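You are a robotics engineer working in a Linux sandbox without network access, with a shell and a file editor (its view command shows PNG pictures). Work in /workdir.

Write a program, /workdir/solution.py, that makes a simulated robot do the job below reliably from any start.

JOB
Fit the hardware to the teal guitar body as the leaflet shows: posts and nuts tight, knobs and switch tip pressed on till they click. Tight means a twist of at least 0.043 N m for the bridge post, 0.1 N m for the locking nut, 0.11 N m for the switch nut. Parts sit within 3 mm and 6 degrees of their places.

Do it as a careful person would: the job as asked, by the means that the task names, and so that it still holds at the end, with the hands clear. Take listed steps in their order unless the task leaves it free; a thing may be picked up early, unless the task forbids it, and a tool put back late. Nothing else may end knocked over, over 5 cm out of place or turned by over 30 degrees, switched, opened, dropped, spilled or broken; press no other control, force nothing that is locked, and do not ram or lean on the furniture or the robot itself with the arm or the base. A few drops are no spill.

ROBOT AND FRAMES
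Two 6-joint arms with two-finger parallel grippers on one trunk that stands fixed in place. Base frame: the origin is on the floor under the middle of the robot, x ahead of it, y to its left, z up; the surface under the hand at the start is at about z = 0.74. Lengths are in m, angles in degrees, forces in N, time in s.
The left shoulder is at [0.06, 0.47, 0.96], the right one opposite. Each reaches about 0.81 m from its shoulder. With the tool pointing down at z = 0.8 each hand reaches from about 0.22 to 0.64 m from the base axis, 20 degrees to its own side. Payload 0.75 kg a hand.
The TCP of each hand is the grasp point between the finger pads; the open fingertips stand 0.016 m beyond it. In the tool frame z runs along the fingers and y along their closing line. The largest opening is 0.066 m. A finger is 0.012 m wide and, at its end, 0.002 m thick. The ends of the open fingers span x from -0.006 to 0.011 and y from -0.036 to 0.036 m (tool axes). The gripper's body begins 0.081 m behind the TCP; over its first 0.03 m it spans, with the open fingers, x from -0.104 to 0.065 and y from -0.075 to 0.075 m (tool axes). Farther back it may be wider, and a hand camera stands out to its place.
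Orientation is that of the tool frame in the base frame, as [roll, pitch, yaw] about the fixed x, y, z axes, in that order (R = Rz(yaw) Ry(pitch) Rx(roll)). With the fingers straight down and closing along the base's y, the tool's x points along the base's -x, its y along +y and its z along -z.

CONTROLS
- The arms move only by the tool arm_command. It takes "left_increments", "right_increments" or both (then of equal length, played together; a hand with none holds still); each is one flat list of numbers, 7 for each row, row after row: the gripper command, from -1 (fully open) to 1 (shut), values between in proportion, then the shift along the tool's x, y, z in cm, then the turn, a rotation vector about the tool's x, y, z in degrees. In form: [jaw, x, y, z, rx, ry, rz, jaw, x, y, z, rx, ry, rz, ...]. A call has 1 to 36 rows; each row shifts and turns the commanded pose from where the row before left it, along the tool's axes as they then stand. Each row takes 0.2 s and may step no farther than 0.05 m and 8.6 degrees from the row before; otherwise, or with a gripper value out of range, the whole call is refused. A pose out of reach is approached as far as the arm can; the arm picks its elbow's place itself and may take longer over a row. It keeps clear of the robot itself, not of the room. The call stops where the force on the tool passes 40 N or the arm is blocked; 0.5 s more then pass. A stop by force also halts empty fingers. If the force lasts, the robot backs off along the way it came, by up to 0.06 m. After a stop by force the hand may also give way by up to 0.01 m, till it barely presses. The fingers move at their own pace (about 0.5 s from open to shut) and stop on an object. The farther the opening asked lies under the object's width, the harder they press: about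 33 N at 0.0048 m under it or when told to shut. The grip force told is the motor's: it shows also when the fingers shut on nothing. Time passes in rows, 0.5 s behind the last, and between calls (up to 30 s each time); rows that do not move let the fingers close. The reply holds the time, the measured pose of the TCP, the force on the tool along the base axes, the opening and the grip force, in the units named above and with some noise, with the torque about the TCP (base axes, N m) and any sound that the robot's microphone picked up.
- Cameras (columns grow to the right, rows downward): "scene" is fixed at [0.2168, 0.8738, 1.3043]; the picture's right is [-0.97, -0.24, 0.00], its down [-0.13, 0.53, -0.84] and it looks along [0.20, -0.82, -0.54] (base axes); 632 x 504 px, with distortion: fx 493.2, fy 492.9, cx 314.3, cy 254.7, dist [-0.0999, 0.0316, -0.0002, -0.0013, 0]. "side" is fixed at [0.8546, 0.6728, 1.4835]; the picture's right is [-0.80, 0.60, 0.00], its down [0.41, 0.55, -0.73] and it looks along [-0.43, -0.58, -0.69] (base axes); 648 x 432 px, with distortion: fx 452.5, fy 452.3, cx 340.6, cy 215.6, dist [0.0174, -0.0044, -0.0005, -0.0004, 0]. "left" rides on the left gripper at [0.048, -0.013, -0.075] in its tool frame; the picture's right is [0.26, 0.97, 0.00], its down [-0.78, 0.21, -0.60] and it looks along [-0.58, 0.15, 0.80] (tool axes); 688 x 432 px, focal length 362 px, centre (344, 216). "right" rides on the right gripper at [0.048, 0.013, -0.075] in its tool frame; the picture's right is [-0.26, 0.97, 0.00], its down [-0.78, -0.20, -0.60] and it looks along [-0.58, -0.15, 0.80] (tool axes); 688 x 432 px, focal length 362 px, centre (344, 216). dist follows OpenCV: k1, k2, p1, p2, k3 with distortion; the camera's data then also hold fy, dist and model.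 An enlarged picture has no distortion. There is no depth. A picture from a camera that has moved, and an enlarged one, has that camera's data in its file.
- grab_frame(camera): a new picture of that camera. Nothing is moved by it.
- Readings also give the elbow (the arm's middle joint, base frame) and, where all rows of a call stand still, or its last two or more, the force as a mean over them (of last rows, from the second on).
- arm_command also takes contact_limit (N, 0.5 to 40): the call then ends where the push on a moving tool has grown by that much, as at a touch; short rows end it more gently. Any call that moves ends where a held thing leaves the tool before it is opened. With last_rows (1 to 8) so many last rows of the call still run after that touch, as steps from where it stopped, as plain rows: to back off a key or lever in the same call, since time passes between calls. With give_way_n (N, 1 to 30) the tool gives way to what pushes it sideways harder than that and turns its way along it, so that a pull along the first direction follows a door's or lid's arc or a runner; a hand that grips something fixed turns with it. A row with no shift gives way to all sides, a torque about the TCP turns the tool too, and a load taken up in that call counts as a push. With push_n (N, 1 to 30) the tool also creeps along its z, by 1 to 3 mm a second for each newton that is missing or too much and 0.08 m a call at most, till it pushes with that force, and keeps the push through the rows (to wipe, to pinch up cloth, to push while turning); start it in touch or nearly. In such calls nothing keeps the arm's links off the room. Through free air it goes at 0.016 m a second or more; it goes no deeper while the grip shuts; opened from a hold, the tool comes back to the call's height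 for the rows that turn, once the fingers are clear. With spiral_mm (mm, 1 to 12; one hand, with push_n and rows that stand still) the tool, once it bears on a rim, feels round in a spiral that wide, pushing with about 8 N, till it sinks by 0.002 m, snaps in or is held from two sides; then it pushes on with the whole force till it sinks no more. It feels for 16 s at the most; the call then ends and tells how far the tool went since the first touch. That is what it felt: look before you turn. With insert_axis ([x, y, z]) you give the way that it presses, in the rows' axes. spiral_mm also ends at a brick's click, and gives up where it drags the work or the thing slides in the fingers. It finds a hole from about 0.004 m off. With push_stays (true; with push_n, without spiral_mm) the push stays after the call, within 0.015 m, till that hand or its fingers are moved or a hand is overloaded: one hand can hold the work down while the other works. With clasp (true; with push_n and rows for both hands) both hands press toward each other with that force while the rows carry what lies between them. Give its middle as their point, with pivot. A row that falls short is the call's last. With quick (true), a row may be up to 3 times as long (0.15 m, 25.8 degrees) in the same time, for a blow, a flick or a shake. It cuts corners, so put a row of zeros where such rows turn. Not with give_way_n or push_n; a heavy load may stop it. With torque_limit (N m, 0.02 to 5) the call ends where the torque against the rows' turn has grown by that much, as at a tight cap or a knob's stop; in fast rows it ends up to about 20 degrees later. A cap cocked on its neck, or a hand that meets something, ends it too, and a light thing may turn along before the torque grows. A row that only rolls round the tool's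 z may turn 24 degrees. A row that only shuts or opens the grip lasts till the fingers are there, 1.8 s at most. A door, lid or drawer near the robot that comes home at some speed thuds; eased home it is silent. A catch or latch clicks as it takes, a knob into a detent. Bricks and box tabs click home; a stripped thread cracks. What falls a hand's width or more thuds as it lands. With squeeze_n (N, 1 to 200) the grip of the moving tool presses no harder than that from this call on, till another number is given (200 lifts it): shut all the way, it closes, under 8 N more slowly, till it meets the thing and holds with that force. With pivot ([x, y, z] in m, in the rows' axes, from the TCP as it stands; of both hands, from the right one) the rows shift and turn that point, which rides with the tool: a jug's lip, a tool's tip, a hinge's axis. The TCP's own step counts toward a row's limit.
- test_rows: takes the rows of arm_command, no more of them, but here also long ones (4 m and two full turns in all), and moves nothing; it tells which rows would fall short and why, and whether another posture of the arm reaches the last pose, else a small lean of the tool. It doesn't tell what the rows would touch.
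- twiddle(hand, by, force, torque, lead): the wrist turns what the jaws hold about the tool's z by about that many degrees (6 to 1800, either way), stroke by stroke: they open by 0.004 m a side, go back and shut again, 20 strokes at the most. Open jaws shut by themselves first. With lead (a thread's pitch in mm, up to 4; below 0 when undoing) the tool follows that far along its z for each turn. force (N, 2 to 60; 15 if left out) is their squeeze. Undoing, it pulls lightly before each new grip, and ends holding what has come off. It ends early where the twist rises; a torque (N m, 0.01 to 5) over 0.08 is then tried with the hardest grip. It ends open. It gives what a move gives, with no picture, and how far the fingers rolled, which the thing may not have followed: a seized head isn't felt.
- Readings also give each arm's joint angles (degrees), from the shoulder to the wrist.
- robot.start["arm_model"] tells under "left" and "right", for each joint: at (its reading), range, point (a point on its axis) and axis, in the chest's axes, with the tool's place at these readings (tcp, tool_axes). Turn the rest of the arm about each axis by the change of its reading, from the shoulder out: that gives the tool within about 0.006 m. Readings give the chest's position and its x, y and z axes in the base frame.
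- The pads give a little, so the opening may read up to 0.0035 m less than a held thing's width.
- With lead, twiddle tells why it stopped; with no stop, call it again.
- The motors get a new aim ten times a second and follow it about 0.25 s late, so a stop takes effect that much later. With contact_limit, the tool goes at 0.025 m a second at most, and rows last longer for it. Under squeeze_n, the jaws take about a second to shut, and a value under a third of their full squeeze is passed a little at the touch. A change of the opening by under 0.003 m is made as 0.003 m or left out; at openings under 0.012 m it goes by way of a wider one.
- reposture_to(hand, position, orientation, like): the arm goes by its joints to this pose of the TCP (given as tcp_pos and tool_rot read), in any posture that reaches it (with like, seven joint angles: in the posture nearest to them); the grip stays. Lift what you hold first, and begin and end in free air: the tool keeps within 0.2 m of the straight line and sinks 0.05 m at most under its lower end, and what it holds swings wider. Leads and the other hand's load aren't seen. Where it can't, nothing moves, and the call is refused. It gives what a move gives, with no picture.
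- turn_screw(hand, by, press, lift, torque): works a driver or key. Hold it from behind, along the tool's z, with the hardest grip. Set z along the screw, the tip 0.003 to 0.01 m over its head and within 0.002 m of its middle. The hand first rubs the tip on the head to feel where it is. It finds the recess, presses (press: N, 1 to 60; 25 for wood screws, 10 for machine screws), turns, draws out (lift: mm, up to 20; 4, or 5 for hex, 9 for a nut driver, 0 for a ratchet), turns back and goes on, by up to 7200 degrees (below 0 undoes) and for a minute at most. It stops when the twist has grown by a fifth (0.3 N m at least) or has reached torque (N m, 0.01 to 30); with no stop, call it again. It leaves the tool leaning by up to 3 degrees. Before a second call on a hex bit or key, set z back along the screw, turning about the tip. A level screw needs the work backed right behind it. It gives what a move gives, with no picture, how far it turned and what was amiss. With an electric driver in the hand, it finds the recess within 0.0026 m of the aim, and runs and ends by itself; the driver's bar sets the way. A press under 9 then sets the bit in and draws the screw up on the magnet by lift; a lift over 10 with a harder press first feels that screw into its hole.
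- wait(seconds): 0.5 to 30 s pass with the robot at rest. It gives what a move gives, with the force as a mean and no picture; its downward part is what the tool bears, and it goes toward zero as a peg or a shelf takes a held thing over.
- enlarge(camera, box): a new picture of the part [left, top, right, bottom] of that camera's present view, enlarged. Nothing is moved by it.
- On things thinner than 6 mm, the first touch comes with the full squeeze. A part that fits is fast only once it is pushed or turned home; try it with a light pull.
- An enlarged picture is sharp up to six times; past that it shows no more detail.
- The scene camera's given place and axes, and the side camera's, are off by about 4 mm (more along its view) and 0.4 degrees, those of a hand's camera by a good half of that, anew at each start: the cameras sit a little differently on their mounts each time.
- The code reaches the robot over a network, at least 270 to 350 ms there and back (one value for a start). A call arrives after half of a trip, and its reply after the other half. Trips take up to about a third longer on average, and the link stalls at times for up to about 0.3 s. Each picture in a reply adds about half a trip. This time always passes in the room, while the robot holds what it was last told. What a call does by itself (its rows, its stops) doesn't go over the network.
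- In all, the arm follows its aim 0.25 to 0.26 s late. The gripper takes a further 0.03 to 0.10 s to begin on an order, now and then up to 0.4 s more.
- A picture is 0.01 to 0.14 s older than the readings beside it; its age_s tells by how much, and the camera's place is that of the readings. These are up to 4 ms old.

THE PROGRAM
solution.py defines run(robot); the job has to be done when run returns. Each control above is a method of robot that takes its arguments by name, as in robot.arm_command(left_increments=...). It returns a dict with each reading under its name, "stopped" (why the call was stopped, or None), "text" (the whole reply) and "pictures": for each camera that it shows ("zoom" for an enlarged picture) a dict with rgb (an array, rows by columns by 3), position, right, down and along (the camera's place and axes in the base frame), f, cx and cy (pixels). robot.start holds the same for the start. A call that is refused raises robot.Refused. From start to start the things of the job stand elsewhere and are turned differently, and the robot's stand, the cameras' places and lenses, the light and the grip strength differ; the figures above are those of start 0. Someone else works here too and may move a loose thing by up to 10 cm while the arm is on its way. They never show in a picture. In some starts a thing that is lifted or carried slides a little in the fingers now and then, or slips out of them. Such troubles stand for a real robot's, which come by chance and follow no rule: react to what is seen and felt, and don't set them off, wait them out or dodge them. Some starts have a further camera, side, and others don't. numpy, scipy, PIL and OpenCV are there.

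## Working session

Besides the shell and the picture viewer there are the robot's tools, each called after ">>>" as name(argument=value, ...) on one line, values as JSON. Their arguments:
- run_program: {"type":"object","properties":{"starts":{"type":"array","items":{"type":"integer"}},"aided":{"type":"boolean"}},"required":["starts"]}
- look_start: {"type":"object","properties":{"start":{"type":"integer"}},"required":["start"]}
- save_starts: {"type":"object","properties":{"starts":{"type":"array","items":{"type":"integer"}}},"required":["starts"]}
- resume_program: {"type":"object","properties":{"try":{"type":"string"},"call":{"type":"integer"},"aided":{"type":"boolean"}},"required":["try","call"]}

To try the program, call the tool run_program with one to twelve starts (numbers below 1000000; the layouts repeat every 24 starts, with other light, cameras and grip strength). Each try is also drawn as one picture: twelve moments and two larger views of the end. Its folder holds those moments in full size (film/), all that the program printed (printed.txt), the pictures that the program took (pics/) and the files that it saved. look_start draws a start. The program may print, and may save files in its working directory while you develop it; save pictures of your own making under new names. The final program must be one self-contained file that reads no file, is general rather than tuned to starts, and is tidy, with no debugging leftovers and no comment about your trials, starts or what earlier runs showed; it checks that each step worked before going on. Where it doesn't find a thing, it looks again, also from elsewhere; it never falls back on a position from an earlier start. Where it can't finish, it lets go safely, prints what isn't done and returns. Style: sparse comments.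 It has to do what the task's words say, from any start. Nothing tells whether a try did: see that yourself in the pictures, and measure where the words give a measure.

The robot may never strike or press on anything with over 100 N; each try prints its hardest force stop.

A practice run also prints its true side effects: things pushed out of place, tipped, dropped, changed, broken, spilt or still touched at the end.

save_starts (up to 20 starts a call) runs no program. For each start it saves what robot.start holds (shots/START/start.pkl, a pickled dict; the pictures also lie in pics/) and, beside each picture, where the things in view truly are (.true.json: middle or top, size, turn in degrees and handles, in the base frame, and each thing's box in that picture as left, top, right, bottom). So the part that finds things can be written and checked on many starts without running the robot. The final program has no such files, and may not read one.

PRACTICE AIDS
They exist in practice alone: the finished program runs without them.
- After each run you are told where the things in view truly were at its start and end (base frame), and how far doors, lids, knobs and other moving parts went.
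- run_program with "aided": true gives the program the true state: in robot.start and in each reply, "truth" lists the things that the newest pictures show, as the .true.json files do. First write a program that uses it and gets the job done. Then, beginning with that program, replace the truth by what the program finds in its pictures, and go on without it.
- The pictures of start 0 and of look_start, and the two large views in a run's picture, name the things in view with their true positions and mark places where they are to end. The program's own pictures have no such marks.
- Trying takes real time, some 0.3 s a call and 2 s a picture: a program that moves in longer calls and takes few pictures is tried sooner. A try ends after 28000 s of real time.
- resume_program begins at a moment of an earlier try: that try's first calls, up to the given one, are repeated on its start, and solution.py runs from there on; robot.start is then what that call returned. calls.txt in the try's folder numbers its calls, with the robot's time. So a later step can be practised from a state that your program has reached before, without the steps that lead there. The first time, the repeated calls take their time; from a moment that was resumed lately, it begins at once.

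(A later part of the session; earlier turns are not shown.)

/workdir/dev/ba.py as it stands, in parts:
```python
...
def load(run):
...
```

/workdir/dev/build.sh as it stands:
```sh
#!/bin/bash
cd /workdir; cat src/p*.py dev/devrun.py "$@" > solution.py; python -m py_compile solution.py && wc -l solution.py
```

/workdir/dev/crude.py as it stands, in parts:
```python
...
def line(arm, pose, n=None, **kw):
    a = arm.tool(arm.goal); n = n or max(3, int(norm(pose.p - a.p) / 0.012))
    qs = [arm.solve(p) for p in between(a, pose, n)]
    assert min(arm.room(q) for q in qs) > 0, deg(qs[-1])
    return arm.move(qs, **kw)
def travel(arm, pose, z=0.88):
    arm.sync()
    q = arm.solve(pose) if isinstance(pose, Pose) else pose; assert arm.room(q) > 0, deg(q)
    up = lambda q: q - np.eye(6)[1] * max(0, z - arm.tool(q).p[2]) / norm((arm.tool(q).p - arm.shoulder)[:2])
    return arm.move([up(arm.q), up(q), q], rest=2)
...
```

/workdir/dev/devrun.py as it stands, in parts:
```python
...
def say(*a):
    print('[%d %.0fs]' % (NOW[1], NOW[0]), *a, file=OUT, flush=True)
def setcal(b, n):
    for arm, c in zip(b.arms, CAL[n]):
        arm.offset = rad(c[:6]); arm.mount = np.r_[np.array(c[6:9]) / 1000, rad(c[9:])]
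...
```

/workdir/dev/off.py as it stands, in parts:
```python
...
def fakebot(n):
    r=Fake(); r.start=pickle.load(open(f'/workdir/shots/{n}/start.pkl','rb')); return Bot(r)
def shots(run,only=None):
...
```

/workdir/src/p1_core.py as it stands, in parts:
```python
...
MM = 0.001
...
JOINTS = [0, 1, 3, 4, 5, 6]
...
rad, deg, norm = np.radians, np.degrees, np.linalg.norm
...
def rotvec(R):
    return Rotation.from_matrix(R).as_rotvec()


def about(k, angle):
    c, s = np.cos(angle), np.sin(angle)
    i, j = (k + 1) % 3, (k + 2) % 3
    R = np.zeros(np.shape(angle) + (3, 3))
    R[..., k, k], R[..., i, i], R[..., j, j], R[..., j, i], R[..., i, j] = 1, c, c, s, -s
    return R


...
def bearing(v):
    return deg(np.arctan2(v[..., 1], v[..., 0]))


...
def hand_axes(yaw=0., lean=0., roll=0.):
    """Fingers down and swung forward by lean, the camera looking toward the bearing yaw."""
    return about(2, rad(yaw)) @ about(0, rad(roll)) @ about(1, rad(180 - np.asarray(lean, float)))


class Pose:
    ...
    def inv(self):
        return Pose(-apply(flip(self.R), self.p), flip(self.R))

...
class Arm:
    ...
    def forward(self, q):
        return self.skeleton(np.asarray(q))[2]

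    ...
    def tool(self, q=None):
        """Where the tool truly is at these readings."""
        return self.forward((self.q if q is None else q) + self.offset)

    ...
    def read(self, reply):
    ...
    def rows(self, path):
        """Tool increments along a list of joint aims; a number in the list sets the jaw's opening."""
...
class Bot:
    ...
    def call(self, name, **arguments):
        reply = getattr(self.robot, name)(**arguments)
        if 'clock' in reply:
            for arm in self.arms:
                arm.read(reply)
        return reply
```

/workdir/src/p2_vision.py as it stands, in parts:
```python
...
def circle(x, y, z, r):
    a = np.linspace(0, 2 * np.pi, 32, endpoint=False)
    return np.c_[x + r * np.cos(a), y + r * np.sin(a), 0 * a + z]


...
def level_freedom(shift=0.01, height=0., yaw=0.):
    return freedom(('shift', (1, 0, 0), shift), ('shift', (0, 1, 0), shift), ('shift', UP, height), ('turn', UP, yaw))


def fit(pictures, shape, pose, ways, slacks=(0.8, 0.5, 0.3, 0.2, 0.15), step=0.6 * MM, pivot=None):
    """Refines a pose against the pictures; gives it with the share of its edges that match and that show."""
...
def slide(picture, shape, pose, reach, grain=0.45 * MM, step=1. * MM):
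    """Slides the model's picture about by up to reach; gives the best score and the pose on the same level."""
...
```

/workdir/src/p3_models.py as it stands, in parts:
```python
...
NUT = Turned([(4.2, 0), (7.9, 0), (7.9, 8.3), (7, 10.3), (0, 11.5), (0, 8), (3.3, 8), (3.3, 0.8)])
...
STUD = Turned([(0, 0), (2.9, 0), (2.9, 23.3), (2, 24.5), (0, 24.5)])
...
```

View /workdir/pics/t.png

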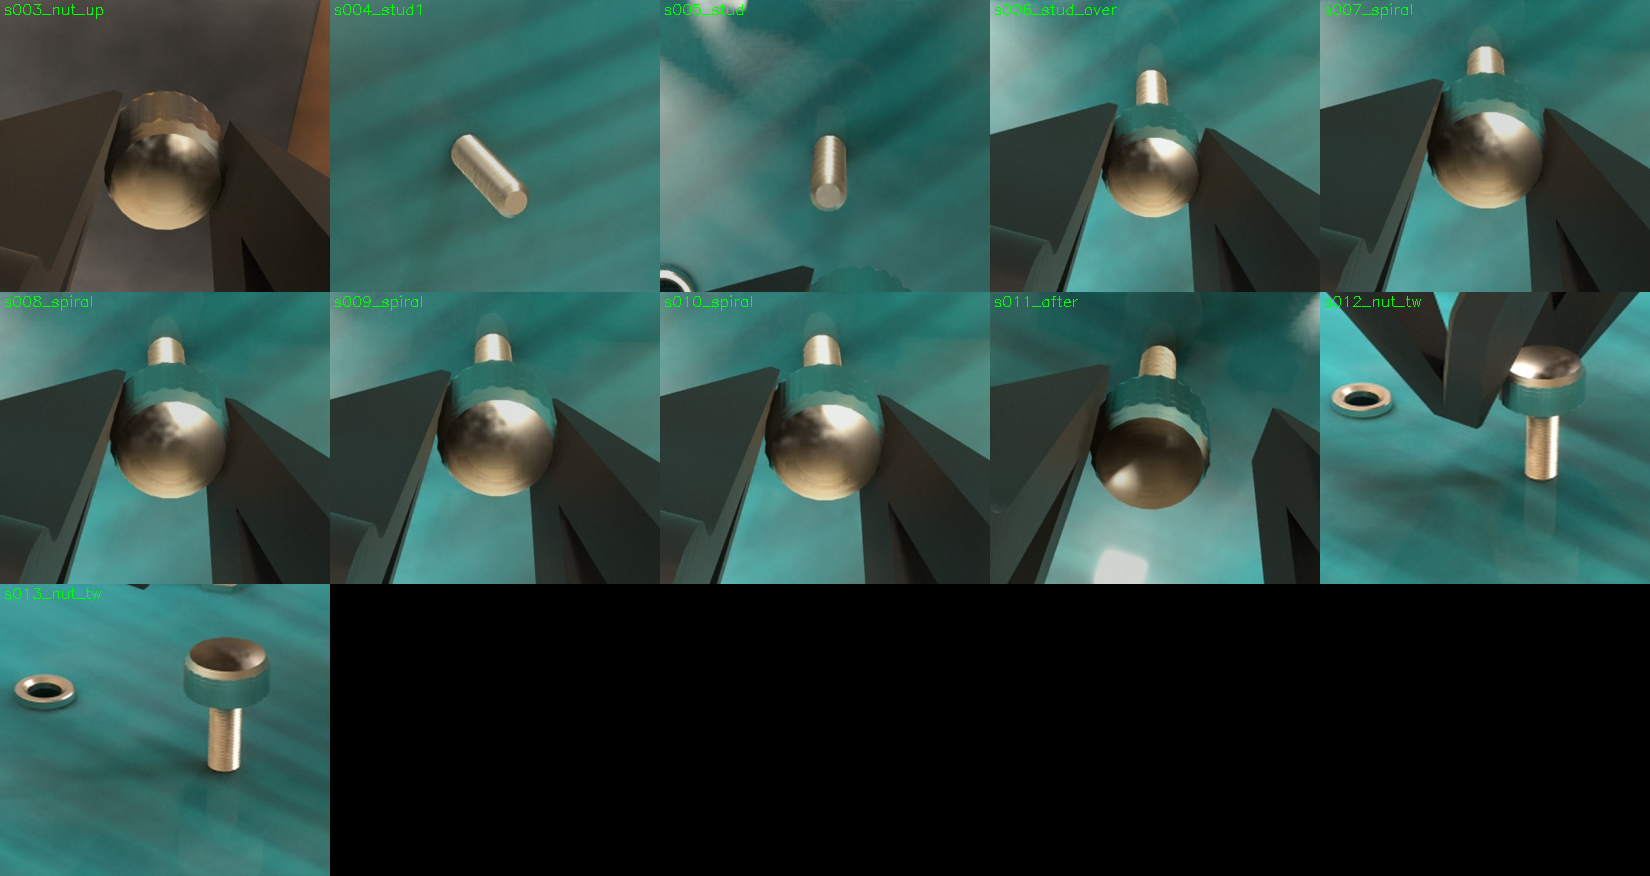

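```bash
cd /workdir; cat > /tmp/a.py <<'E'
exec(open('/workdir/dev/off.py').read())
P=shots('runs/017_start4')
seat=np.array([403.8,64.78,789.17])*MM
for p in P[5:12]:
    s,ps=slide(p,STUD,Pose(seat),.005)
    sn,pn=slide(p,NUT,Pose(p.tool@(np.array([2,0,17])*MM)),.004); pn,m,v=fit([p],NUT,pn,level_freedom(height=.003))
    print(p.name,'tcp',p.tool.p/MM,'q',deg(p.q),'nut in hand',(p.tool.inv@pn.p)/MM,'%.2f'%m,'nut-seat',(pn.p-seat)/MM)
L=pickle.load(open('/workdir/runs/017_start4/log.pkl','rb'))
for l in L[20:54]:
    if 'clock' in l['r']: print(l['n'],l['name'],deg(l['qs'][0]),l['r']['left_contact_force'],l['r'].get('left_mean force'))
E
python /tmp/a.py; grep held runs/017_start4/out.txt | head -2
```

```text
stud tcp [409.97  64.91 868.68] q [49.92 41.95 62.82 -3.49 76.97  1.78] nut in hand [ 2.09 -0.15 17.09] 0.29 nut-seat [ 4.73  1.65 62.42]
stud_over tcp [404.    63.8  836.17] q [50.41 43.52 66.38 -3.26 71.87  1.9 ] nut in hand [ 1.54 -0.01 18.15] 0.65 nut-seat [-0.81  0.18 28.85]
spiral tcp [405.96  62.92 829.21] q [50.02 45.08 64.84 -2.44 72.63  0.08] nut in hand [ 3.37  0.06 16.14] 0.63 nut-seat [-0.23  0.82 23.95]
spiral tcp [406.11  62.85 828.34] q [50.22 45.5  64.23 -3.05 73.23  0.61] nut in hand [ 3.8   0.01 15.19] 0.62 nut-seat [-0.34  1.24 24.07]
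spiral tcp [406.61  61.72 826.29] q [50.27 45.45 64.74 -3.07 72.16  0.94] nut in hand [ 5.19 -0.03 13.13] 0.63 nut-seat [-0.62  1.01 24.05]
spiral tcp [406.21  62.17 825.91] q [50.46 45.43 64.85 -3.6  72.18  3.69] nut in hand [ 4.26 -0.03 12.9 ] 0.61 nut-seat [-0.5   0.72 23.89]
after tcp [399.83  57.27 819.64] q [  51.21   46.38   64.32   -3.3    72.42 -115.81] nut in hand [-0.15 -3.31 16.3 ] 0.27 nut-seat [-5.03 -4.   14.25]
21 arm_command [50.48 42.7  65.1  -3.31 73.59  1.91] [0.6, 0.3, 1.7] None
22 arm_command [50.47 43.43 66.49 -3.32 71.8   2.  ] [0.7, -0.8, 1.2] None
24 arm_command [50.15 43.58 64.72 -3.11 74.    1.41] [-0.7, -0.2, -2.6] None
25 arm_command [50.11 43.51 65.04 -3.61 72.99  1.83] [5.3, -4.8, -1.0] None
26 arm_command [50.22 44.25 65.86 -2.9  71.98  1.91] [-1.1, 3.7, 1.9] None
27 arm_command [50.08 44.92 65.08 -2.52 72.48  0.12] [-13.3, 7.2, 10.0] [-2.4, 0.24, 6.38]
29 arm_command [49.05 45.11 63.48 -3.96 73.75  1.93] [-0.9, 0.8, -2.4] None
30 reposture_to [49.05 45.07 63.49 -4.03 73.78  1.99] [2.1, -2.8, 0.0] None
31 arm_command [50.57 43.41 65.18 -3.3  72.95  2.32] [4.9, -4.8, -1.5] None
32 arm_command [50.58 43.63 66.14 -3.37 71.58  2.03] [0.6, -1.2, 1.6] None
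33 arm_command [50.25 45.42 64.37 -3.07 73.15  0.62] [-3.9, 2.2, 4.3] [-0.78, 0.85, 4.77]
35 arm_command [50.27 42.94 66.16 -3.36 72.21  1.55] [3.1, -4.0, -0.8] None
36 reposture_to [50.26 42.92 66.18 -3.48 72.24  1.62] [3.3, -3.8, -0.1] None
37 arm_command [50.48 42.42 67.09 -3.3  72.28  2.24] [4.7, -4.9, -1.0] None
38 arm_command [50.5  43.23 67.2  -3.07 71.19  1.7 ] [-0.5, 0.5, 1.5] None
39 arm_command [50.31 45.38 64.9  -3.08 72.09  0.98] [0.7, -1.6, 3.8] [0.45, 0.75, 6.45]
41 arm_command [50.32 43.15 65.63 -3.29 73.3   1.63] [4.7, -4.3, -1.3] None
42 reposture_to [50.33 43.11 65.87 -3.29 73.04  1.65] [3.2, -5.3, -0.1] None
43 arm_command [50.32 43.12 65.83 -3.4  72.72  1.92] [-2.6, 3.1, 0.5] None
44 arm_command [50.33 43.46 66.43 -3.16 71.52  2.22] [0.3, -0.3, 1.7] None
45 arm_command [50.52 45.34 64.94 -3.63 72.15  3.72] [-6.5, 11.7, 8.3] [0.2, 2.57, 4.88]
47 arm_command [ 51.    45.55  64.89  -3.47  72.38 -55.07] [-5.7, 8.8, 11.2] None
48 arm_command [  51.03   45.62   65.07   -3.51   73.37 -115.39] [-9.7, 14.8, 11.5] None
49 arm_command [  51.18   46.04   64.95   -3.3    72.03 -115.84] [-5.3, 6.7, 2.2] [-5.22, 8.3, 4.05]
51 arm_command [ 51.7   46.26  64.6   -3.2   71.46 150.12] [-2.6, 3.6, 0.5] None
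53 arm_command [ 51.65  46.33  64.19  -3.11  70.68 150.08] [1.4, -2.1, 1.1] [1.07, -0.25, 0.67]
54 arm_command [ 51.75  46.31  64.23  -3.14  71.   150.08] [1.1, -0.3, 0.1] [1.07, -0.58, 0.42]
[14 23s] held [ 1.81 -0.1  17.46] [ 0. -0. -1.]
[39 108s]    >> arm_command the left tool went since the first touch: [0.0032, -0.0006, -0.0029] | stopped in row 2 (left hand): it sank and bears again, or is held from two sides; the commanded pose is now the measured one
```

```bash
cd /workdir
cat > dev/x1.py <<'E'
def both(bot, steps, n, rest=0):
    kw = {}
    for arm, dq in zip(bot.arms, steps):
        kw[arm.side + '_increments'] = np.ravel(arm.rows(list(np.linspace(arm.aim, arm.aim + dq, n + 1)[1:]) + [arm.aim + dq] * rest)).tolist()
    bot.call('arm_command', **kw)
def main(robot):
    bot = Bot(robot); L, R = bot.arms
    setcal(bot, 4)
    travel(L, Pose((.45, .1, .9), hand_axes(-50))); travel(R, Pose((.5, -.25, .9), hand_axes(40, 35)))
    s = rad([.06, .12, .08, .06, .06, .06])
    for sign in (1, -1):
        for i in range(25): both(bot, [s * sign] * 2, 1)
    rng = np.random.default_rng(0)
    steps = rng.uniform(-1, 1, (15, 6)); steps = np.vstack([steps, -steps[::-1]]) * s * 14
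    for n in (1, 8):
        for d in steps: both(bot, [d] * 2, n)
    for i in range(12):
        for arm in bot.arms: arm.base = arm.aim.copy()
        both(bot, [rad([-1, -2, -1.5, -1, 1.5, 0])] * 2, 2); both(bot, [rad([1, 2, 1.5, 1, -1.5, 0]) + s * .5] * 2, (2, 10)[i % 2])
E
dev/build.sh dev/crude.py dev/x1.py
```

```text
845 solution.py
```

>>> run_program(starts=[4])

```text
start 4: the program ran to its end; ended at 207 s after 138 calls; force stops 0; side effects: none; picture: runs/018_start4/film.png
truly, at the start (base frame, m): covered pickup middle [0.298, -0.294, 0.753], turned -83.0 degrees; pickup ring middle [0.328, -0.524, 0.744], turned -75.0 degrees; brass spacer middle [0.253, 0.182, 0.744], turned 52.0 degrees; covered pickup middle [0.417, -0.303, 0.753], turned -85.0 degrees; pickup ring middle [0.322, -0.392, 0.744], turned 153.0 degrees; brass spacer middle [0.264, 0.365, 0.744], turned -129.0 degrees; bridge middle [0.517, -0.491, 0.746], turned 122.0 degrees; tailpiece middle [0.421, -0.532, 0.747], turned -164.0 degrees; switch washer middle [0.435, 0.264, 0.759], turned -90.0 degrees; finger guard middle [0.55, -0.348, 0.755], turned -99.0 degrees; bridge post middle [0.356, 0.214, 0.748], turned 178.0 degrees; locking nut middle [0.499, 0.22, 0.746], turned 21.0 degrees; bridge post middle [0.566, 0.214, 0.748], turned 179.0 degrees; locking nut middle [0.512, 0.379, 0.756], turned 26.0 degrees; control knob middle [0.689, 0.341, 0.747], turned -45.0 degrees; control knob middle [0.339, 0.299, 0.757], turned 77.0 degrees
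truly, at the end (base frame, m): covered pickup middle [0.298, -0.294, 0.753], turned -83.0 degrees; pickup ring middle [0.328, -0.524, 0.744], turned -75.0 degrees; brass spacer middle [0.253, 0.182, 0.744], turned 52.0 degrees; covered pickup middle [0.417, -0.303, 0.753], turned -85.0 degrees; pickup ring middle [0.322, -0.392, 0.744], turned 153.0 degrees; brass spacer middle [0.264, 0.365, 0.744], turned -129.0 degrees; bridge middle [0.517, -0.491, 0.746], turned 122.0 degrees; tailpiece middle [0.421, -0.532, 0.747], turned -164.0 degrees; switch washer middle [0.435, 0.264, 0.759], turned -90.0 degrees; finger guard middle [0.55, -0.348, 0.755], turned -99.0 degrees; bridge post middle [0.356, 0.214, 0.748], turned 178.0 degrees; locking nut middle [0.499, 0.22, 0.746], turned 21.0 degrees; bridge post middle [0.566, 0.214, 0.748], turned 179.0 degrees; locking nut middle [0.512, 0.379, 0.756], turned 26.0 degrees; control knob middle [0.689, 0.341, 0.747], turned -45.0 degrees; control knob middle [0.339, 0.299, 0.757], turned 77.0 degrees
```

```bash
cd /workdir; cat runs/018_start4/out.txt; cat > /tmp/a.py <<'E'
import pickle,numpy as np,cv2
L=[l for l in pickle.load(open('runs/018_start4/log.pkl','rb')) if l['name']=='arm_command'][-134:]
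im=np.full((6*190,1800,3),255,np.uint8)
for a in (0,1):
  aim=np.degrees([l['aims'][a] for l in L]); q=np.degrees([l['qs'][a] for l in L]); lag=aim-q; dq=np.diff(q,axis=0,prepend=q[:1])
  for j in range(6):
    y0=j*190+95; c=np.median(lag[:50,j]) ; c=(lag[:,j].max()+lag[:,j].min())/2; k=100
    for t in np.arange(-.8,.81,.2): cv2.line(im,(a*900,int(y0-k*t)),(a*900+890,int(y0-k*t)),(225,225,225))
    cv2.putText(im,'j%d mid %.2f'%(j+1,c),(a*900+5,y0-75),0,.5,(0,0,0))
    pts=np.c_[a*900+20+np.arange(len(L))*6.4,y0-k*(lag[:,j]-c)].astype(np.int32); cv2.polylines(im,[pts],False,(170,170,170))
    for p,d in zip(pts,dq[:,j]): cv2.circle(im,tuple(map(int,p)),3,(0,0,255) if d>.025 else (255,0,0) if d<-.025 else (0,170,0),-1)
cv2.imwrite('pics/t.png',im)
E
python /tmp/a.py
```

```text
(no output)
```

View /workdir/pics/t.png

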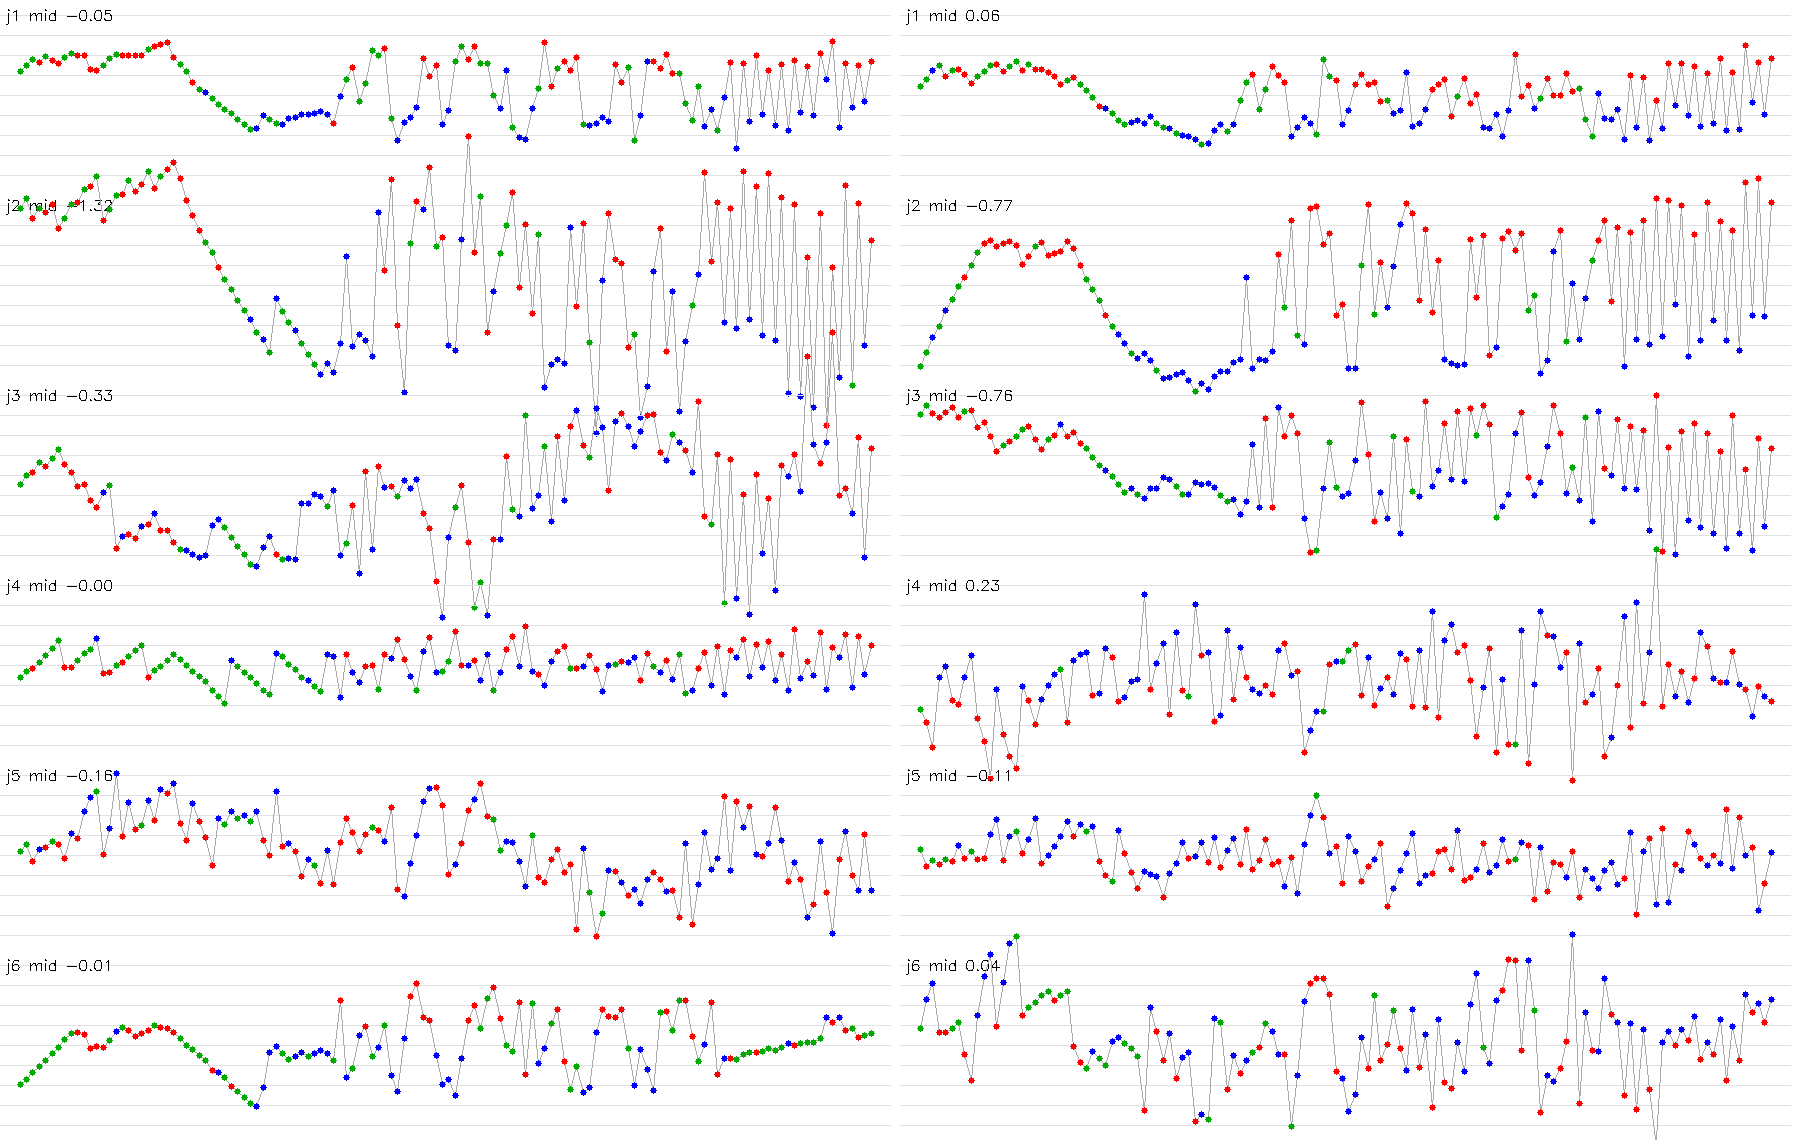

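```bash
cd /workdir; cat > /tmp/a.py <<'E'
exec(open('/workdir/dev/off.py').read())
b=fakebot(4)
L=[l for l in pickle.load(open('runs/018_start4/log.pkl','rb')) if l['name']=='arm_command'][-134:]
for a in (0,1):
  arm=b.arms[a]; print(deg(L[0]['qs'][a]))
  for i in range(1,22):
    l=L[i]; t,c=arm.forward(l['qs'][a]),arm.forward(l['aims'][a]); F=about(2,rad(bearing(t.p-arm.shoulder)))
    ja=np.array(l['r'][arm.side+'_joint angles'])
    print(i,'dq',deg(l['qs'][a]-L[i-1]['qs'][a]),'est-read',deg(l['qs'][a])-ja[JOINTS],ja[2],'err',(t.p-c.p)@F/MM,deg(rotvec(t.R@c.R.T))@F)
E
python /tmp/a.py
```

```text
[44.39 40.6  58.38 -3.31 82.18 -4.08]
1 dq [ 0.01  0.01 -0.01  0.   -0.01  0.  ] est-read [-0.    0.01 -0.03 -0.01 -0.03  0.02] 0.0 err [-2.05  2.04 -5.96] [-0.04  0.82  0.61]
2 dq [-0.    0.32  0.04  0.03  0.23 -0.01] est-read [-0.01  0.03  0.01  0.01  0.    0.01] 0.0 err [-2.7   2.76 -7.61] [0.   1.16 0.61]
3 dq [ 0.09  0.02 -0.02  0.   -0.05 -0.  ] est-read [-0.01  0.05 -0.01  0.02 -0.05  0.01] 0.0 err [-1.79  2.64 -6.14] [0.05 0.85 0.5 ]
4 dq [-0.    0.16  0.13 -0.01  0.03 -0.  ] est-read [-0.02  0.01  0.02  0.   -0.02  0.01] 0.0 err [-1.95  3.48 -6.73] [0.12 0.91 0.49]
5 dq [ 0.1   0.05 -0.01 -0.    0.   -0.  ] est-read [-0.02  0.05  0.01 -0.   -0.01  0.01] 0.0 err [-1.31  3.3  -5.59] [0.18 0.69 0.37]
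6 dq [ 0.09  0.35 -0.01 -0.02  0.09 -0.01] est-read [-0.03  0.01  0.   -0.02 -0.02  0.  ] 0.0 err [-1.31  3.35 -7.28] [0.26 0.87 0.27]
7 dq [ 0.01  0.02  0.23  0.33  0.2  -0.02] est-read [-0.03  0.03  0.03  0.01 -0.02 -0.02] 0.0 err [-2.39  2.92 -7.13] [-0.01  1.08  0.29]
8 dq [ 0.02 -0.02  0.16  0.05 -0.19  0.01] est-read [-0.01  0.01 -0.01 -0.04 -0.01 -0.01] 0.0 err [-1.7   3.32 -6.25] [-0.01  0.76  0.27]
9 dq [ 0.08  0.1   0.22 -0.01  0.11  0.04] est-read [-0.03  0.01  0.01 -0.04 -0.01  0.03] 0.0 err [-2.47  3.33 -6.73] [0.05 0.93 0.22]
10 dq [ 0.06 -0.01  0.07 -0.01 -0.2   0.08] est-read [-0.07  0.   -0.02 -0.05 -0.01  0.01] 0.0 err [-1.35  3.54 -5.53] [0.11 0.52 0.22]
11 dq [ 0.2   0.09  0.24  0.02 -0.08  0.2 ] est-read [ 0.03 -0.01  0.01 -0.03  0.01  0.01] 0.0 err [-1.54  2.44 -6.03] [0.16 0.5  0.2 ]
12 dq [ 0.07  0.01  0.15 -0.05  0.    0.04] est-read [0.   0.01 0.06 0.02 0.01 0.05] 0.0 err [-1.53  2.7  -5.39] [0.26 0.41 0.15]
13 dq [ 0.01  0.56 -0.07  0.41  0.69  0.07] est-read [ 0.01 -0.03 -0.    0.03 -0.    0.02] 0.0 err [-3.69  1.99 -8.63] [-0.06  1.34  0.3 ]
14 dq [-0.01  0.01  0.01  0.05 -0.2  -0.  ] est-read [ 0.   -0.02  0.01 -0.02 -0.01  0.01] 0.0 err [-2.32  2.64 -7.33] [-0.07  0.89  0.29]
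15 dq [ 0.02 -0.02  0.71 -0.01 -0.49 -0.03] est-read [ 0.02 -0.04  0.02 -0.03  0.01 -0.01] 0.0 err [-3.12  3.26 -9.25] [-0.01  0.84  0.21]
16 dq [ 0.07  0.11 -0.04  0.03  0.69  0.02] est-read [-0.01 -0.03 -0.02 -0.01 -0.01  0.01] 0.0 err [-4.76  3.31 -8.37] [0.04 1.34 0.18]
17 dq [ 0.06 -0.02  0.06  0.   -0.27  0.09] est-read [-0.05 -0.05  0.04 -0.    0.02 -0.01] 0.0 err [-3.34  3.45 -7.09] [0.08 0.85 0.18]
18 dq [0.06 0.23 0.11 0.   0.33 0.12] est-read [ 0.01 -0.02 -0.05 -0.   -0.05  0.02] 0.0 err [-4.6   3.68 -8.09] [0.16 1.25 0.24]
19 dq [ 0.06  0.05 -0.04  0.    0.02  0.03] est-read [-0.02  0.03  0.01  0.   -0.03  0.05] 0.0 err [-3.8   3.84 -6.89] [0.2  1.02 0.2 ]
20 dq [-0.   -0.01  0.07  0.38 -0.19  0.03] est-read [-0.03  0.02 -0.02 -0.01 -0.02 -0.02] 0.0 err [-2.73  3.26 -5.75] [-0.13  0.63  0.29]
21 dq [ 0.03  0.29 -0.03 -0.01  0.26  0.01] est-read [-0.    0.01 -0.05 -0.02 -0.06 -0.01] 0.0 err [-3.19  3.81 -6.67] [-0.06  0.89  0.27]
[ 22.05  14.85 109.98  27.6   23.47 -38.7 ]
1 dq [-0.01 -0.02 -0.01  0.19  0.23 -0.23] est-read [ 0.04  0.03 -0.03 -0.01  0.   -0.02] 0.0 err [ -2.12  -0.98 -13.02] [0.19 1.61 0.07]
2 dq [-0.03 -0.03  0.16  0.31  0.01 -0.09] est-read [ 0.01  0.    0.04 -0.    0.01 -0.02] 0.0 err [ -2.23  -1.47 -12.02] [ 0.28  1.46 -0.05]
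3 dq [ 0.01  0.    0.11 -0.65  0.09  0.55] est-read [ 0.02  0.01 -0.05  0.05  0.    0.03] 0.0 err [ -2.76  -2.67 -11.64] [-0.02  1.52 -0.08]
4 dq [ 0.17 -0.03  0.04 -0.04  0.01  0.06] est-read [-0.01 -0.03 -0.01  0.01  0.02 -0.01] 0.0 err [ -2.32  -1.96 -10.05] [-0.13  1.29  0.07]
5 dq [0.   0.   0.03 0.4  0.08 0.02] est-read [-0.01 -0.02  0.02  0.01 -0.    0.01] 0.0 err [-1.82 -2.05 -8.55] [ 0.12  1.11 -0.14]
6 dq [ 0.05 -0.01  0.17  0.1  -0.1   0.  ] est-read [-0.05 -0.03 -0.01  0.   -0.    0.01] 0.0 err [-1.81 -2.3  -7.79] [ 0.06  0.93 -0.18]
7 dq [ 0.1   0.03  0.02 -0.21  0.19  0.38] est-read [-0.05 -0.    0.01 -0.   -0.01 -0.01] 0.0 err [-1.85 -2.07 -6.96] [ 0.05  0.96 -0.2 ]
8 dq [ 0.15 -0.    0.07 -0.16 -0.01  0.32] est-read [-0.   -0.   -0.02  0.03 -0.02  0.01] 0.0 err [-1.61 -1.71 -5.88] [-0.02  0.82 -0.22]
9 dq [-0.01 -0.01  0.25  0.69  0.13 -0.6 ] est-read [-0.01 -0.01  0.03  0.02  0.01  0.02] 0.0 err [-2.41 -1.31 -5.63] [ 0.17  0.79 -0.09]
10 dq [ 0.01  0.03  0.04  0.29  0.06 -0.32] est-read [-0.    0.02 -0.03  0.01 -0.03 -0.01] 0.0 err [-1.93 -1.49 -4.42] [0.13 0.58 0.05]
11 dq [ 0.    0.09  0.22  0.43 -0.18 -0.16] est-read [ 0.    0.01 -0.01  0.04 -0.01  0.03] 0.0 err [-1.9  -1.88 -4.47] [ 0.24  0.43 -0.14]
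12 dq [ 0.05  0.18  0.23 -0.83 -0.1   0.77] est-read [-0.05 -0.01  0.02  0.02 -0.01  0.01] 0.0 err [-2.91 -3.22 -6.12] [-0.13  0.66 -0.28]
13 dq [ 0.13  0.09  0.02  0.51  0.47 -0.38] est-read [-0.02 -0.02 -0.06  0.03 -0.04  0.03] 0.0 err [-3.39 -1.37 -5.78] [0.14 0.82 0.04]
14 dq [ 0.01  0.1   0.04  0.28 -0.17 -0.33] est-read [-0.01 -0.03 -0.02  0.01 -0.01 -0.  ] 0.0 err [-2.42 -1.95 -4.92] [0.02 0.49 0.1 ]
15 dq [ 0.01  0.17  0.02  0.18  0.01 -0.01] est-read [ 0.    0.04  0.   -0.01  0.   -0.01] 0.0 err [-1.97 -2.32 -4.85] [0.06 0.42 0.02]
16 dq [ 0.15  0.3   0.01 -0.76  0.28  0.84] est-read [-0.05  0.05  0.01  0.02 -0.02  0.03] 0.0 err [-2.8  -2.22 -6.69] [-0.09  0.89  0.02]
17 dq [ 0.    0.04  0.05  0.2  -0.08 -0.02] est-read [-0.04 -0.01 -0.04  0.03 -0.01  0.02] 0.0 err [-2.09 -2.79 -5.6 ] [-0.07  0.65 -0.11]
18 dq [ 0.1   0.02  0.22  0.3  -0.15  0.01] est-read [-0.04  0.01 -0.02  0.03 -0.06  0.03] 0.0 err [-2.1  -2.46 -5.12] [ 0.02  0.48 -0.25]
19 dq [ 0.06  0.08  0.18 -0.19  0.52 -0.01] est-read [ 0.02 -0.01 -0.04  0.03 -0.04  0.02] 0.0 err [-4.05 -1.89 -6.1 ] [-0.05  0.93  0.14]
20 dq [ 0.09  0.25 -0.02 -0.08 -0.03  0.02] est-read [ 0.01  0.04 -0.07  0.05 -0.07  0.03] 0.0 err [-3.45 -1.99 -6.53] [-0.21  0.88  0.26]
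21 dq [ 0.1   0.1   0.04 -0.05 -0.03  0.16] est-read [ 0.01  0.04 -0.02  0.01  0.01 -0.01] 0.0 err [-3.03 -1.92 -6.05] [-0.27  0.77  0.25]
```

```bash
cd /workdir; cat > /tmp/a.py <<'E'
exec(open('/workdir/dev/off.py').read())
b=fakebot(4)
L=[l for l in pickle.load(open('runs/018_start4/log.pkl','rb')) if l['name']=='arm_command'][-134:]
im=np.full((6*190,1800,3),255,np.uint8)
for a in (0,1):
  aim=np.degrees([l['aims'][a] for l in L]); q=np.degrees([l['qs'][a] for l in L]); lag=aim-q; da=np.diff(aim,axis=0,prepend=aim[:1])
  for j in range(6):
    y0=j*190+95; c=(lag[:,j].max()+lag[:,j].min())/2; k=80
    for t in np.arange(-.8,.81,.2): cv2.line(im,(a*900,int(y0-k*t)),(a*900+890,int(y0-k*t)),(225,225,225))
    cv2.putText(im,'j%d mid %.2f range %.1f'%(j+1,c,np.ptp(q[:,j])),(a*900+5,y0-75),0,.5,(0,0,0))
    pts=np.c_[a*900+20+(q[:,j]-q[:,j].min())/np.ptp(q[:,j])*850,y0-k*(lag[:,j]-c)].astype(np.int32)
    for i,(p,d) in enumerate(zip(pts,da[:,j])): cv2.circle(im,tuple(map(int,p)),3,(0,0,255) if d>0 else (255,0,0),-1 if i>=50 else 1)
  print(np.corrcoef(lag[50:110].T))
cv2.imwrite('pics/t.png',im)
E
python /tmp/a.py
```

```text
[[ 1.   -0.05 -0.05 -0.03  0.25  0.11]
 [-0.05  1.   -0.21  0.08  0.54  0.01]
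 [-0.05 -0.21  1.    0.05 -0.71 -0.18]
 [-0.03  0.08  0.05  1.    0.04 -0.4 ]
 [ 0.25  0.54 -0.71  0.04  1.    0.13]
 [ 0.11  0.01 -0.18 -0.4   0.13  1.  ]]
[[ 1.   -0.18  0.2   0.13 -0.02  0.  ]
 [-0.18  1.    0.12 -0.28  0.19  0.35]
 [ 0.2   0.12  1.    0.19 -0.21 -0.15]
 [ 0.13 -0.28  0.19  1.   -0.22 -0.84]
 [-0.02  0.19 -0.21 -0.22  1.    0.25]
 [ 0.    0.35 -0.15 -0.84  0.25  1.  ]]
```

View /workdir/pics/t.png

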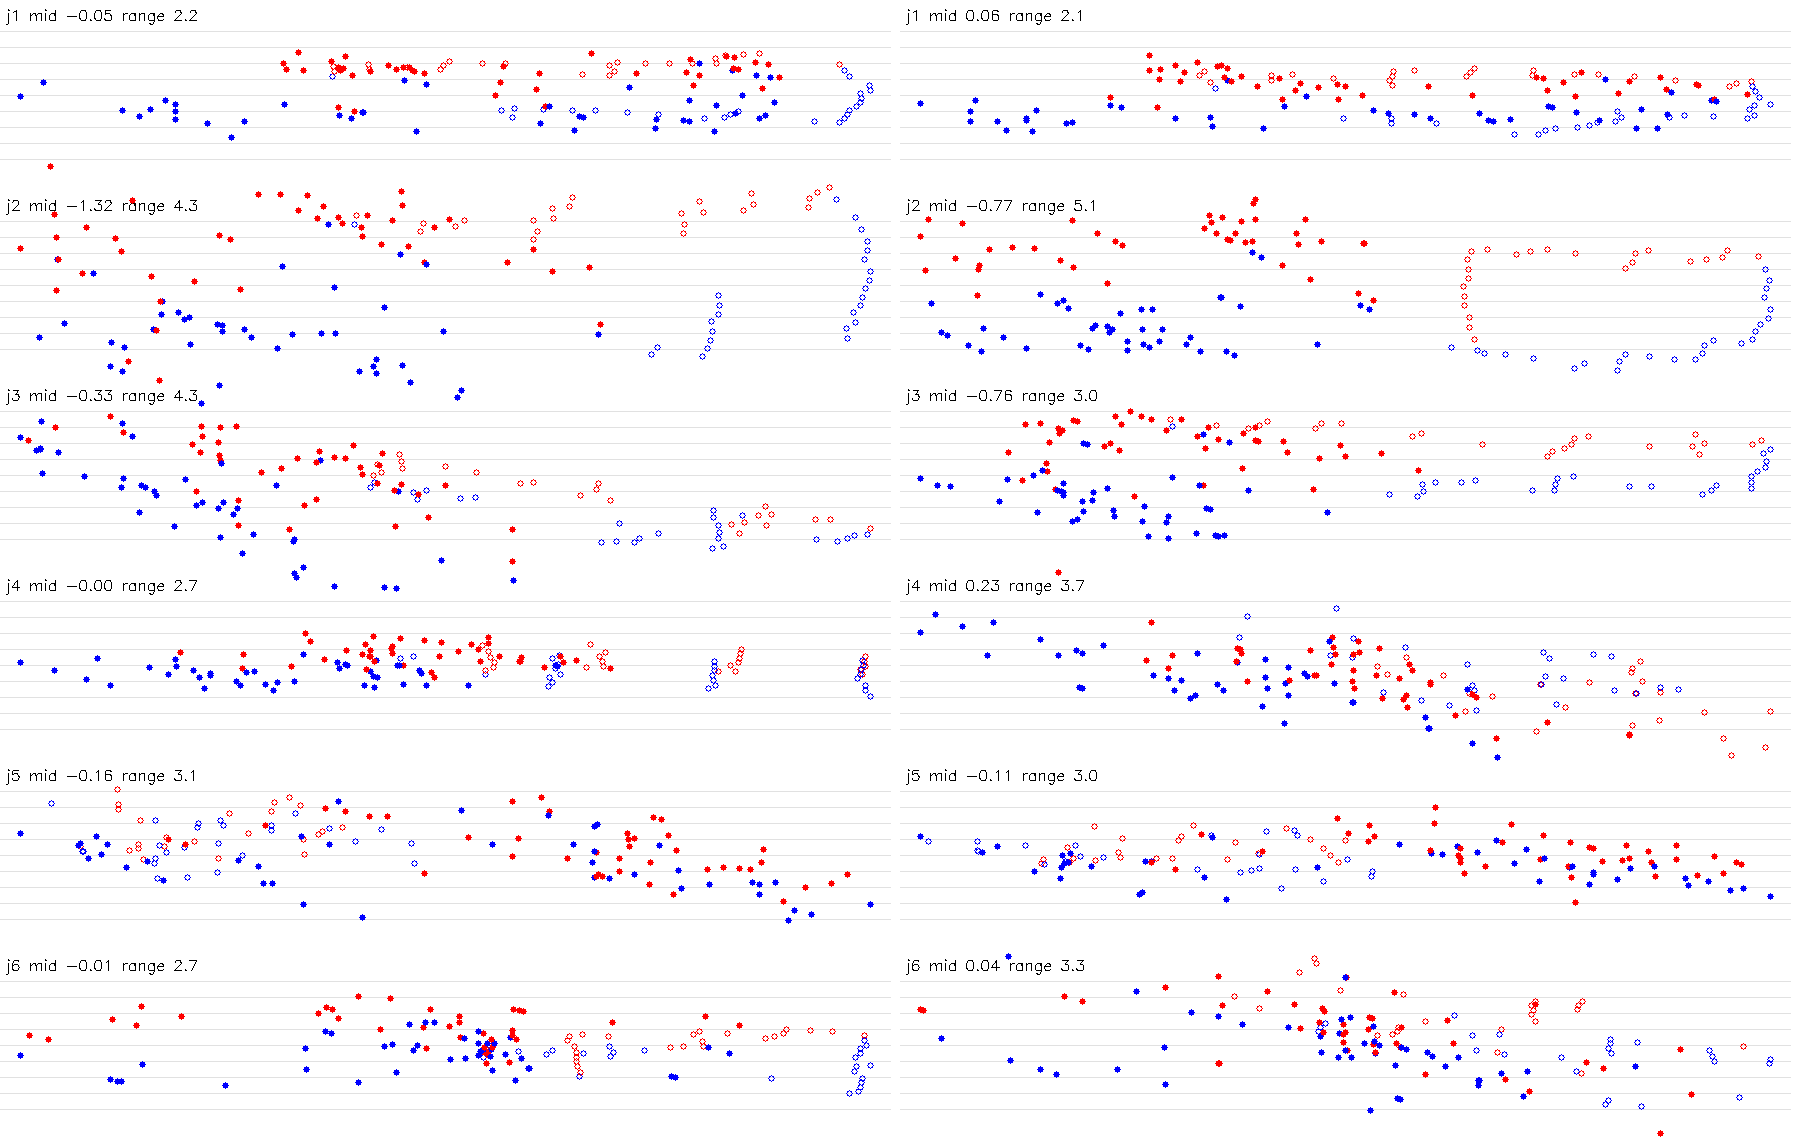

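```bash
cd /workdir; cat > dev/x1.py <<'E'
def jump(arm, aim):
    pose = arm.forward(aim); arm.aim = aim.copy()
    arm.bot.call('reposture_to', hand=arm.side, position=pose.p.tolist(), like=np.insert(deg(aim), 2, 0).tolist(), orientation=Rotation.from_matrix(pose.R).as_euler('xyz', degrees=True).tolist())
def main(robot):
    bot = Bot(robot); L, R = bot.arms
    setcal(bot, 4)
    travel(L, Pose((.45, .1, .9), hand_axes(-50))); travel(R, Pose((.5, -.25, .9), hand_axes(40, 35)))
    s = rad([.06, .12, .08, .06, .06, .06])
    rng = np.random.default_rng(0)
    steps = rng.uniform(-1, 1, (15, 6)); steps = np.vstack([steps, -steps[::-1]]) * s * 14
    for arm in bot.arms:
        for d in [s] * 22 + [-s] * 22 + list(steps): jump(arm, arm.aim + d)
        say('done')
E
dev/build.sh dev/crude.py dev/x1.py
cat > /tmp/a.py <<'E'
import pickle,numpy as np,cv2,sys
LL=[l for l in pickle.load(open(sys.argv[1]+'/log.pkl','rb')) if l['name']=='reposture_to'][2:]
im=np.full((6*190,1800,3),255,np.uint8)
for a in (0,1):
  L=[l for l in LL if l['kw']['hand']==('left','right')[a]]
  aim=np.degrees([l['aims'][a] for l in L]); q=np.degrees([l['qs'][a] for l in L]); lag=aim-q; dq=np.diff(q,axis=0,prepend=q[:1])
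  for j in range(6):
    y0=j*190+95; c=(lag[:,j].max()+lag[:,j].min())/2; k=100
    for t in np.arange(-.8,.81,.2): cv2.line(im,(a*900,int(y0-k*t)),(a*900+890,int(y0-k*t)),(225,225,225))
    cv2.putText(im,'j%d mid %.2f'%(j+1,c),(a*900+5,y0-75),0,.5,(0,0,0))
    pts=np.c_[a*900+20+np.arange(len(L))*11,y0-k*(lag[:,j]-c)].astype(np.int32); cv2.polylines(im,[pts],False,(170,170,170))
    for p,d in zip(pts,dq[:,j]): cv2.circle(im,tuple(map(int,p)),3,(0,0,255) if d>.025 else (255,0,0) if d<-.025 else (0,170,0),-1)
cv2.imwrite('pics/t.png',im)
E
```

```text
839 solution.py
```

>>> run_program(starts=[4])

```text
start 4: the program ran to its end; ended at 162 s after 152 calls; force stops 0; side effects: none; picture: runs/019_start4/film.png
truly, at the start (base frame, m): covered pickup middle [0.298, -0.294, 0.753], turned -83.0 degrees; pickup ring middle [0.328, -0.524, 0.744], turned -75.0 degrees; brass spacer middle [0.253, 0.182, 0.744], turned 52.0 degrees; covered pickup middle [0.417, -0.303, 0.753], turned -85.0 degrees; pickup ring middle [0.322, -0.392, 0.744], turned 153.0 degrees; brass spacer middle [0.264, 0.365, 0.744], turned -129.0 degrees; bridge middle [0.517, -0.491, 0.746], turned 122.0 degrees; tailpiece middle [0.421, -0.532, 0.747], turned -164.0 degrees; switch washer middle [0.435, 0.264, 0.759], turned -90.0 degrees; finger guard middle [0.55, -0.348, 0.755], turned -99.0 degrees; bridge post middle [0.356, 0.214, 0.748], turned 178.0 degrees; locking nut middle [0.499, 0.22, 0.746], turned 21.0 degrees; bridge post middle [0.566, 0.214, 0.748], turned 179.0 degrees; locking nut middle [0.512, 0.379, 0.756], turned 26.0 degrees; control knob middle [0.689, 0.341, 0.747], turned -45.0 degrees; control knob middle [0.339, 0.299, 0.757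], turned 77.0 degrees
truly, at the end (base frame, m): covered pickup middle [0.298, -0.294, 0.753], turned -83.0 degrees; pickup ring middle [0.328, -0.524, 0.744], turned -75.0 degrees; brass spacer middle [0.253, 0.182, 0.744], turned 52.0 degrees; covered pickup middle [0.417, -0.303, 0.753], turned -85.0 degrees; pickup ring middle [0.322, -0.392, 0.744], turned 153.0 degrees; brass spacer middle [0.264, 0.365, 0.744], turned -129.0 degrees; bridge middle [0.517, -0.491, 0.746], turned 122.0 degrees; tailpiece middle [0.421, -0.532, 0.747], turned -164.0 degrees; switch washer middle [0.435, 0.264, 0.759], turned -90.0 degrees; finger guard middle [0.55, -0.348, 0.755], turned -99.0 degrees; bridge post middle [0.356, 0.214, 0.748], turned 178.0 degrees; locking nut middle [0.499, 0.22, 0.746], turned 21.0 degrees; bridge post middle [0.566, 0.214, 0.748], turned 179.0 degrees; locking nut middle [0.512, 0.379, 0.756], turned 26.0 degrees; control knob middle [0.689, 0.341, 0.747], turned -45.0 degrees; control knob middle [0.339, 0.299, 0.757], turned 77.0 degrees
```

```bash
cd /workdir; head -c 1500 runs/019_start4/out.txt; python /tmp/a.py runs/019_start4
```

```text
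[78 85s] done
[152 162s] done
```

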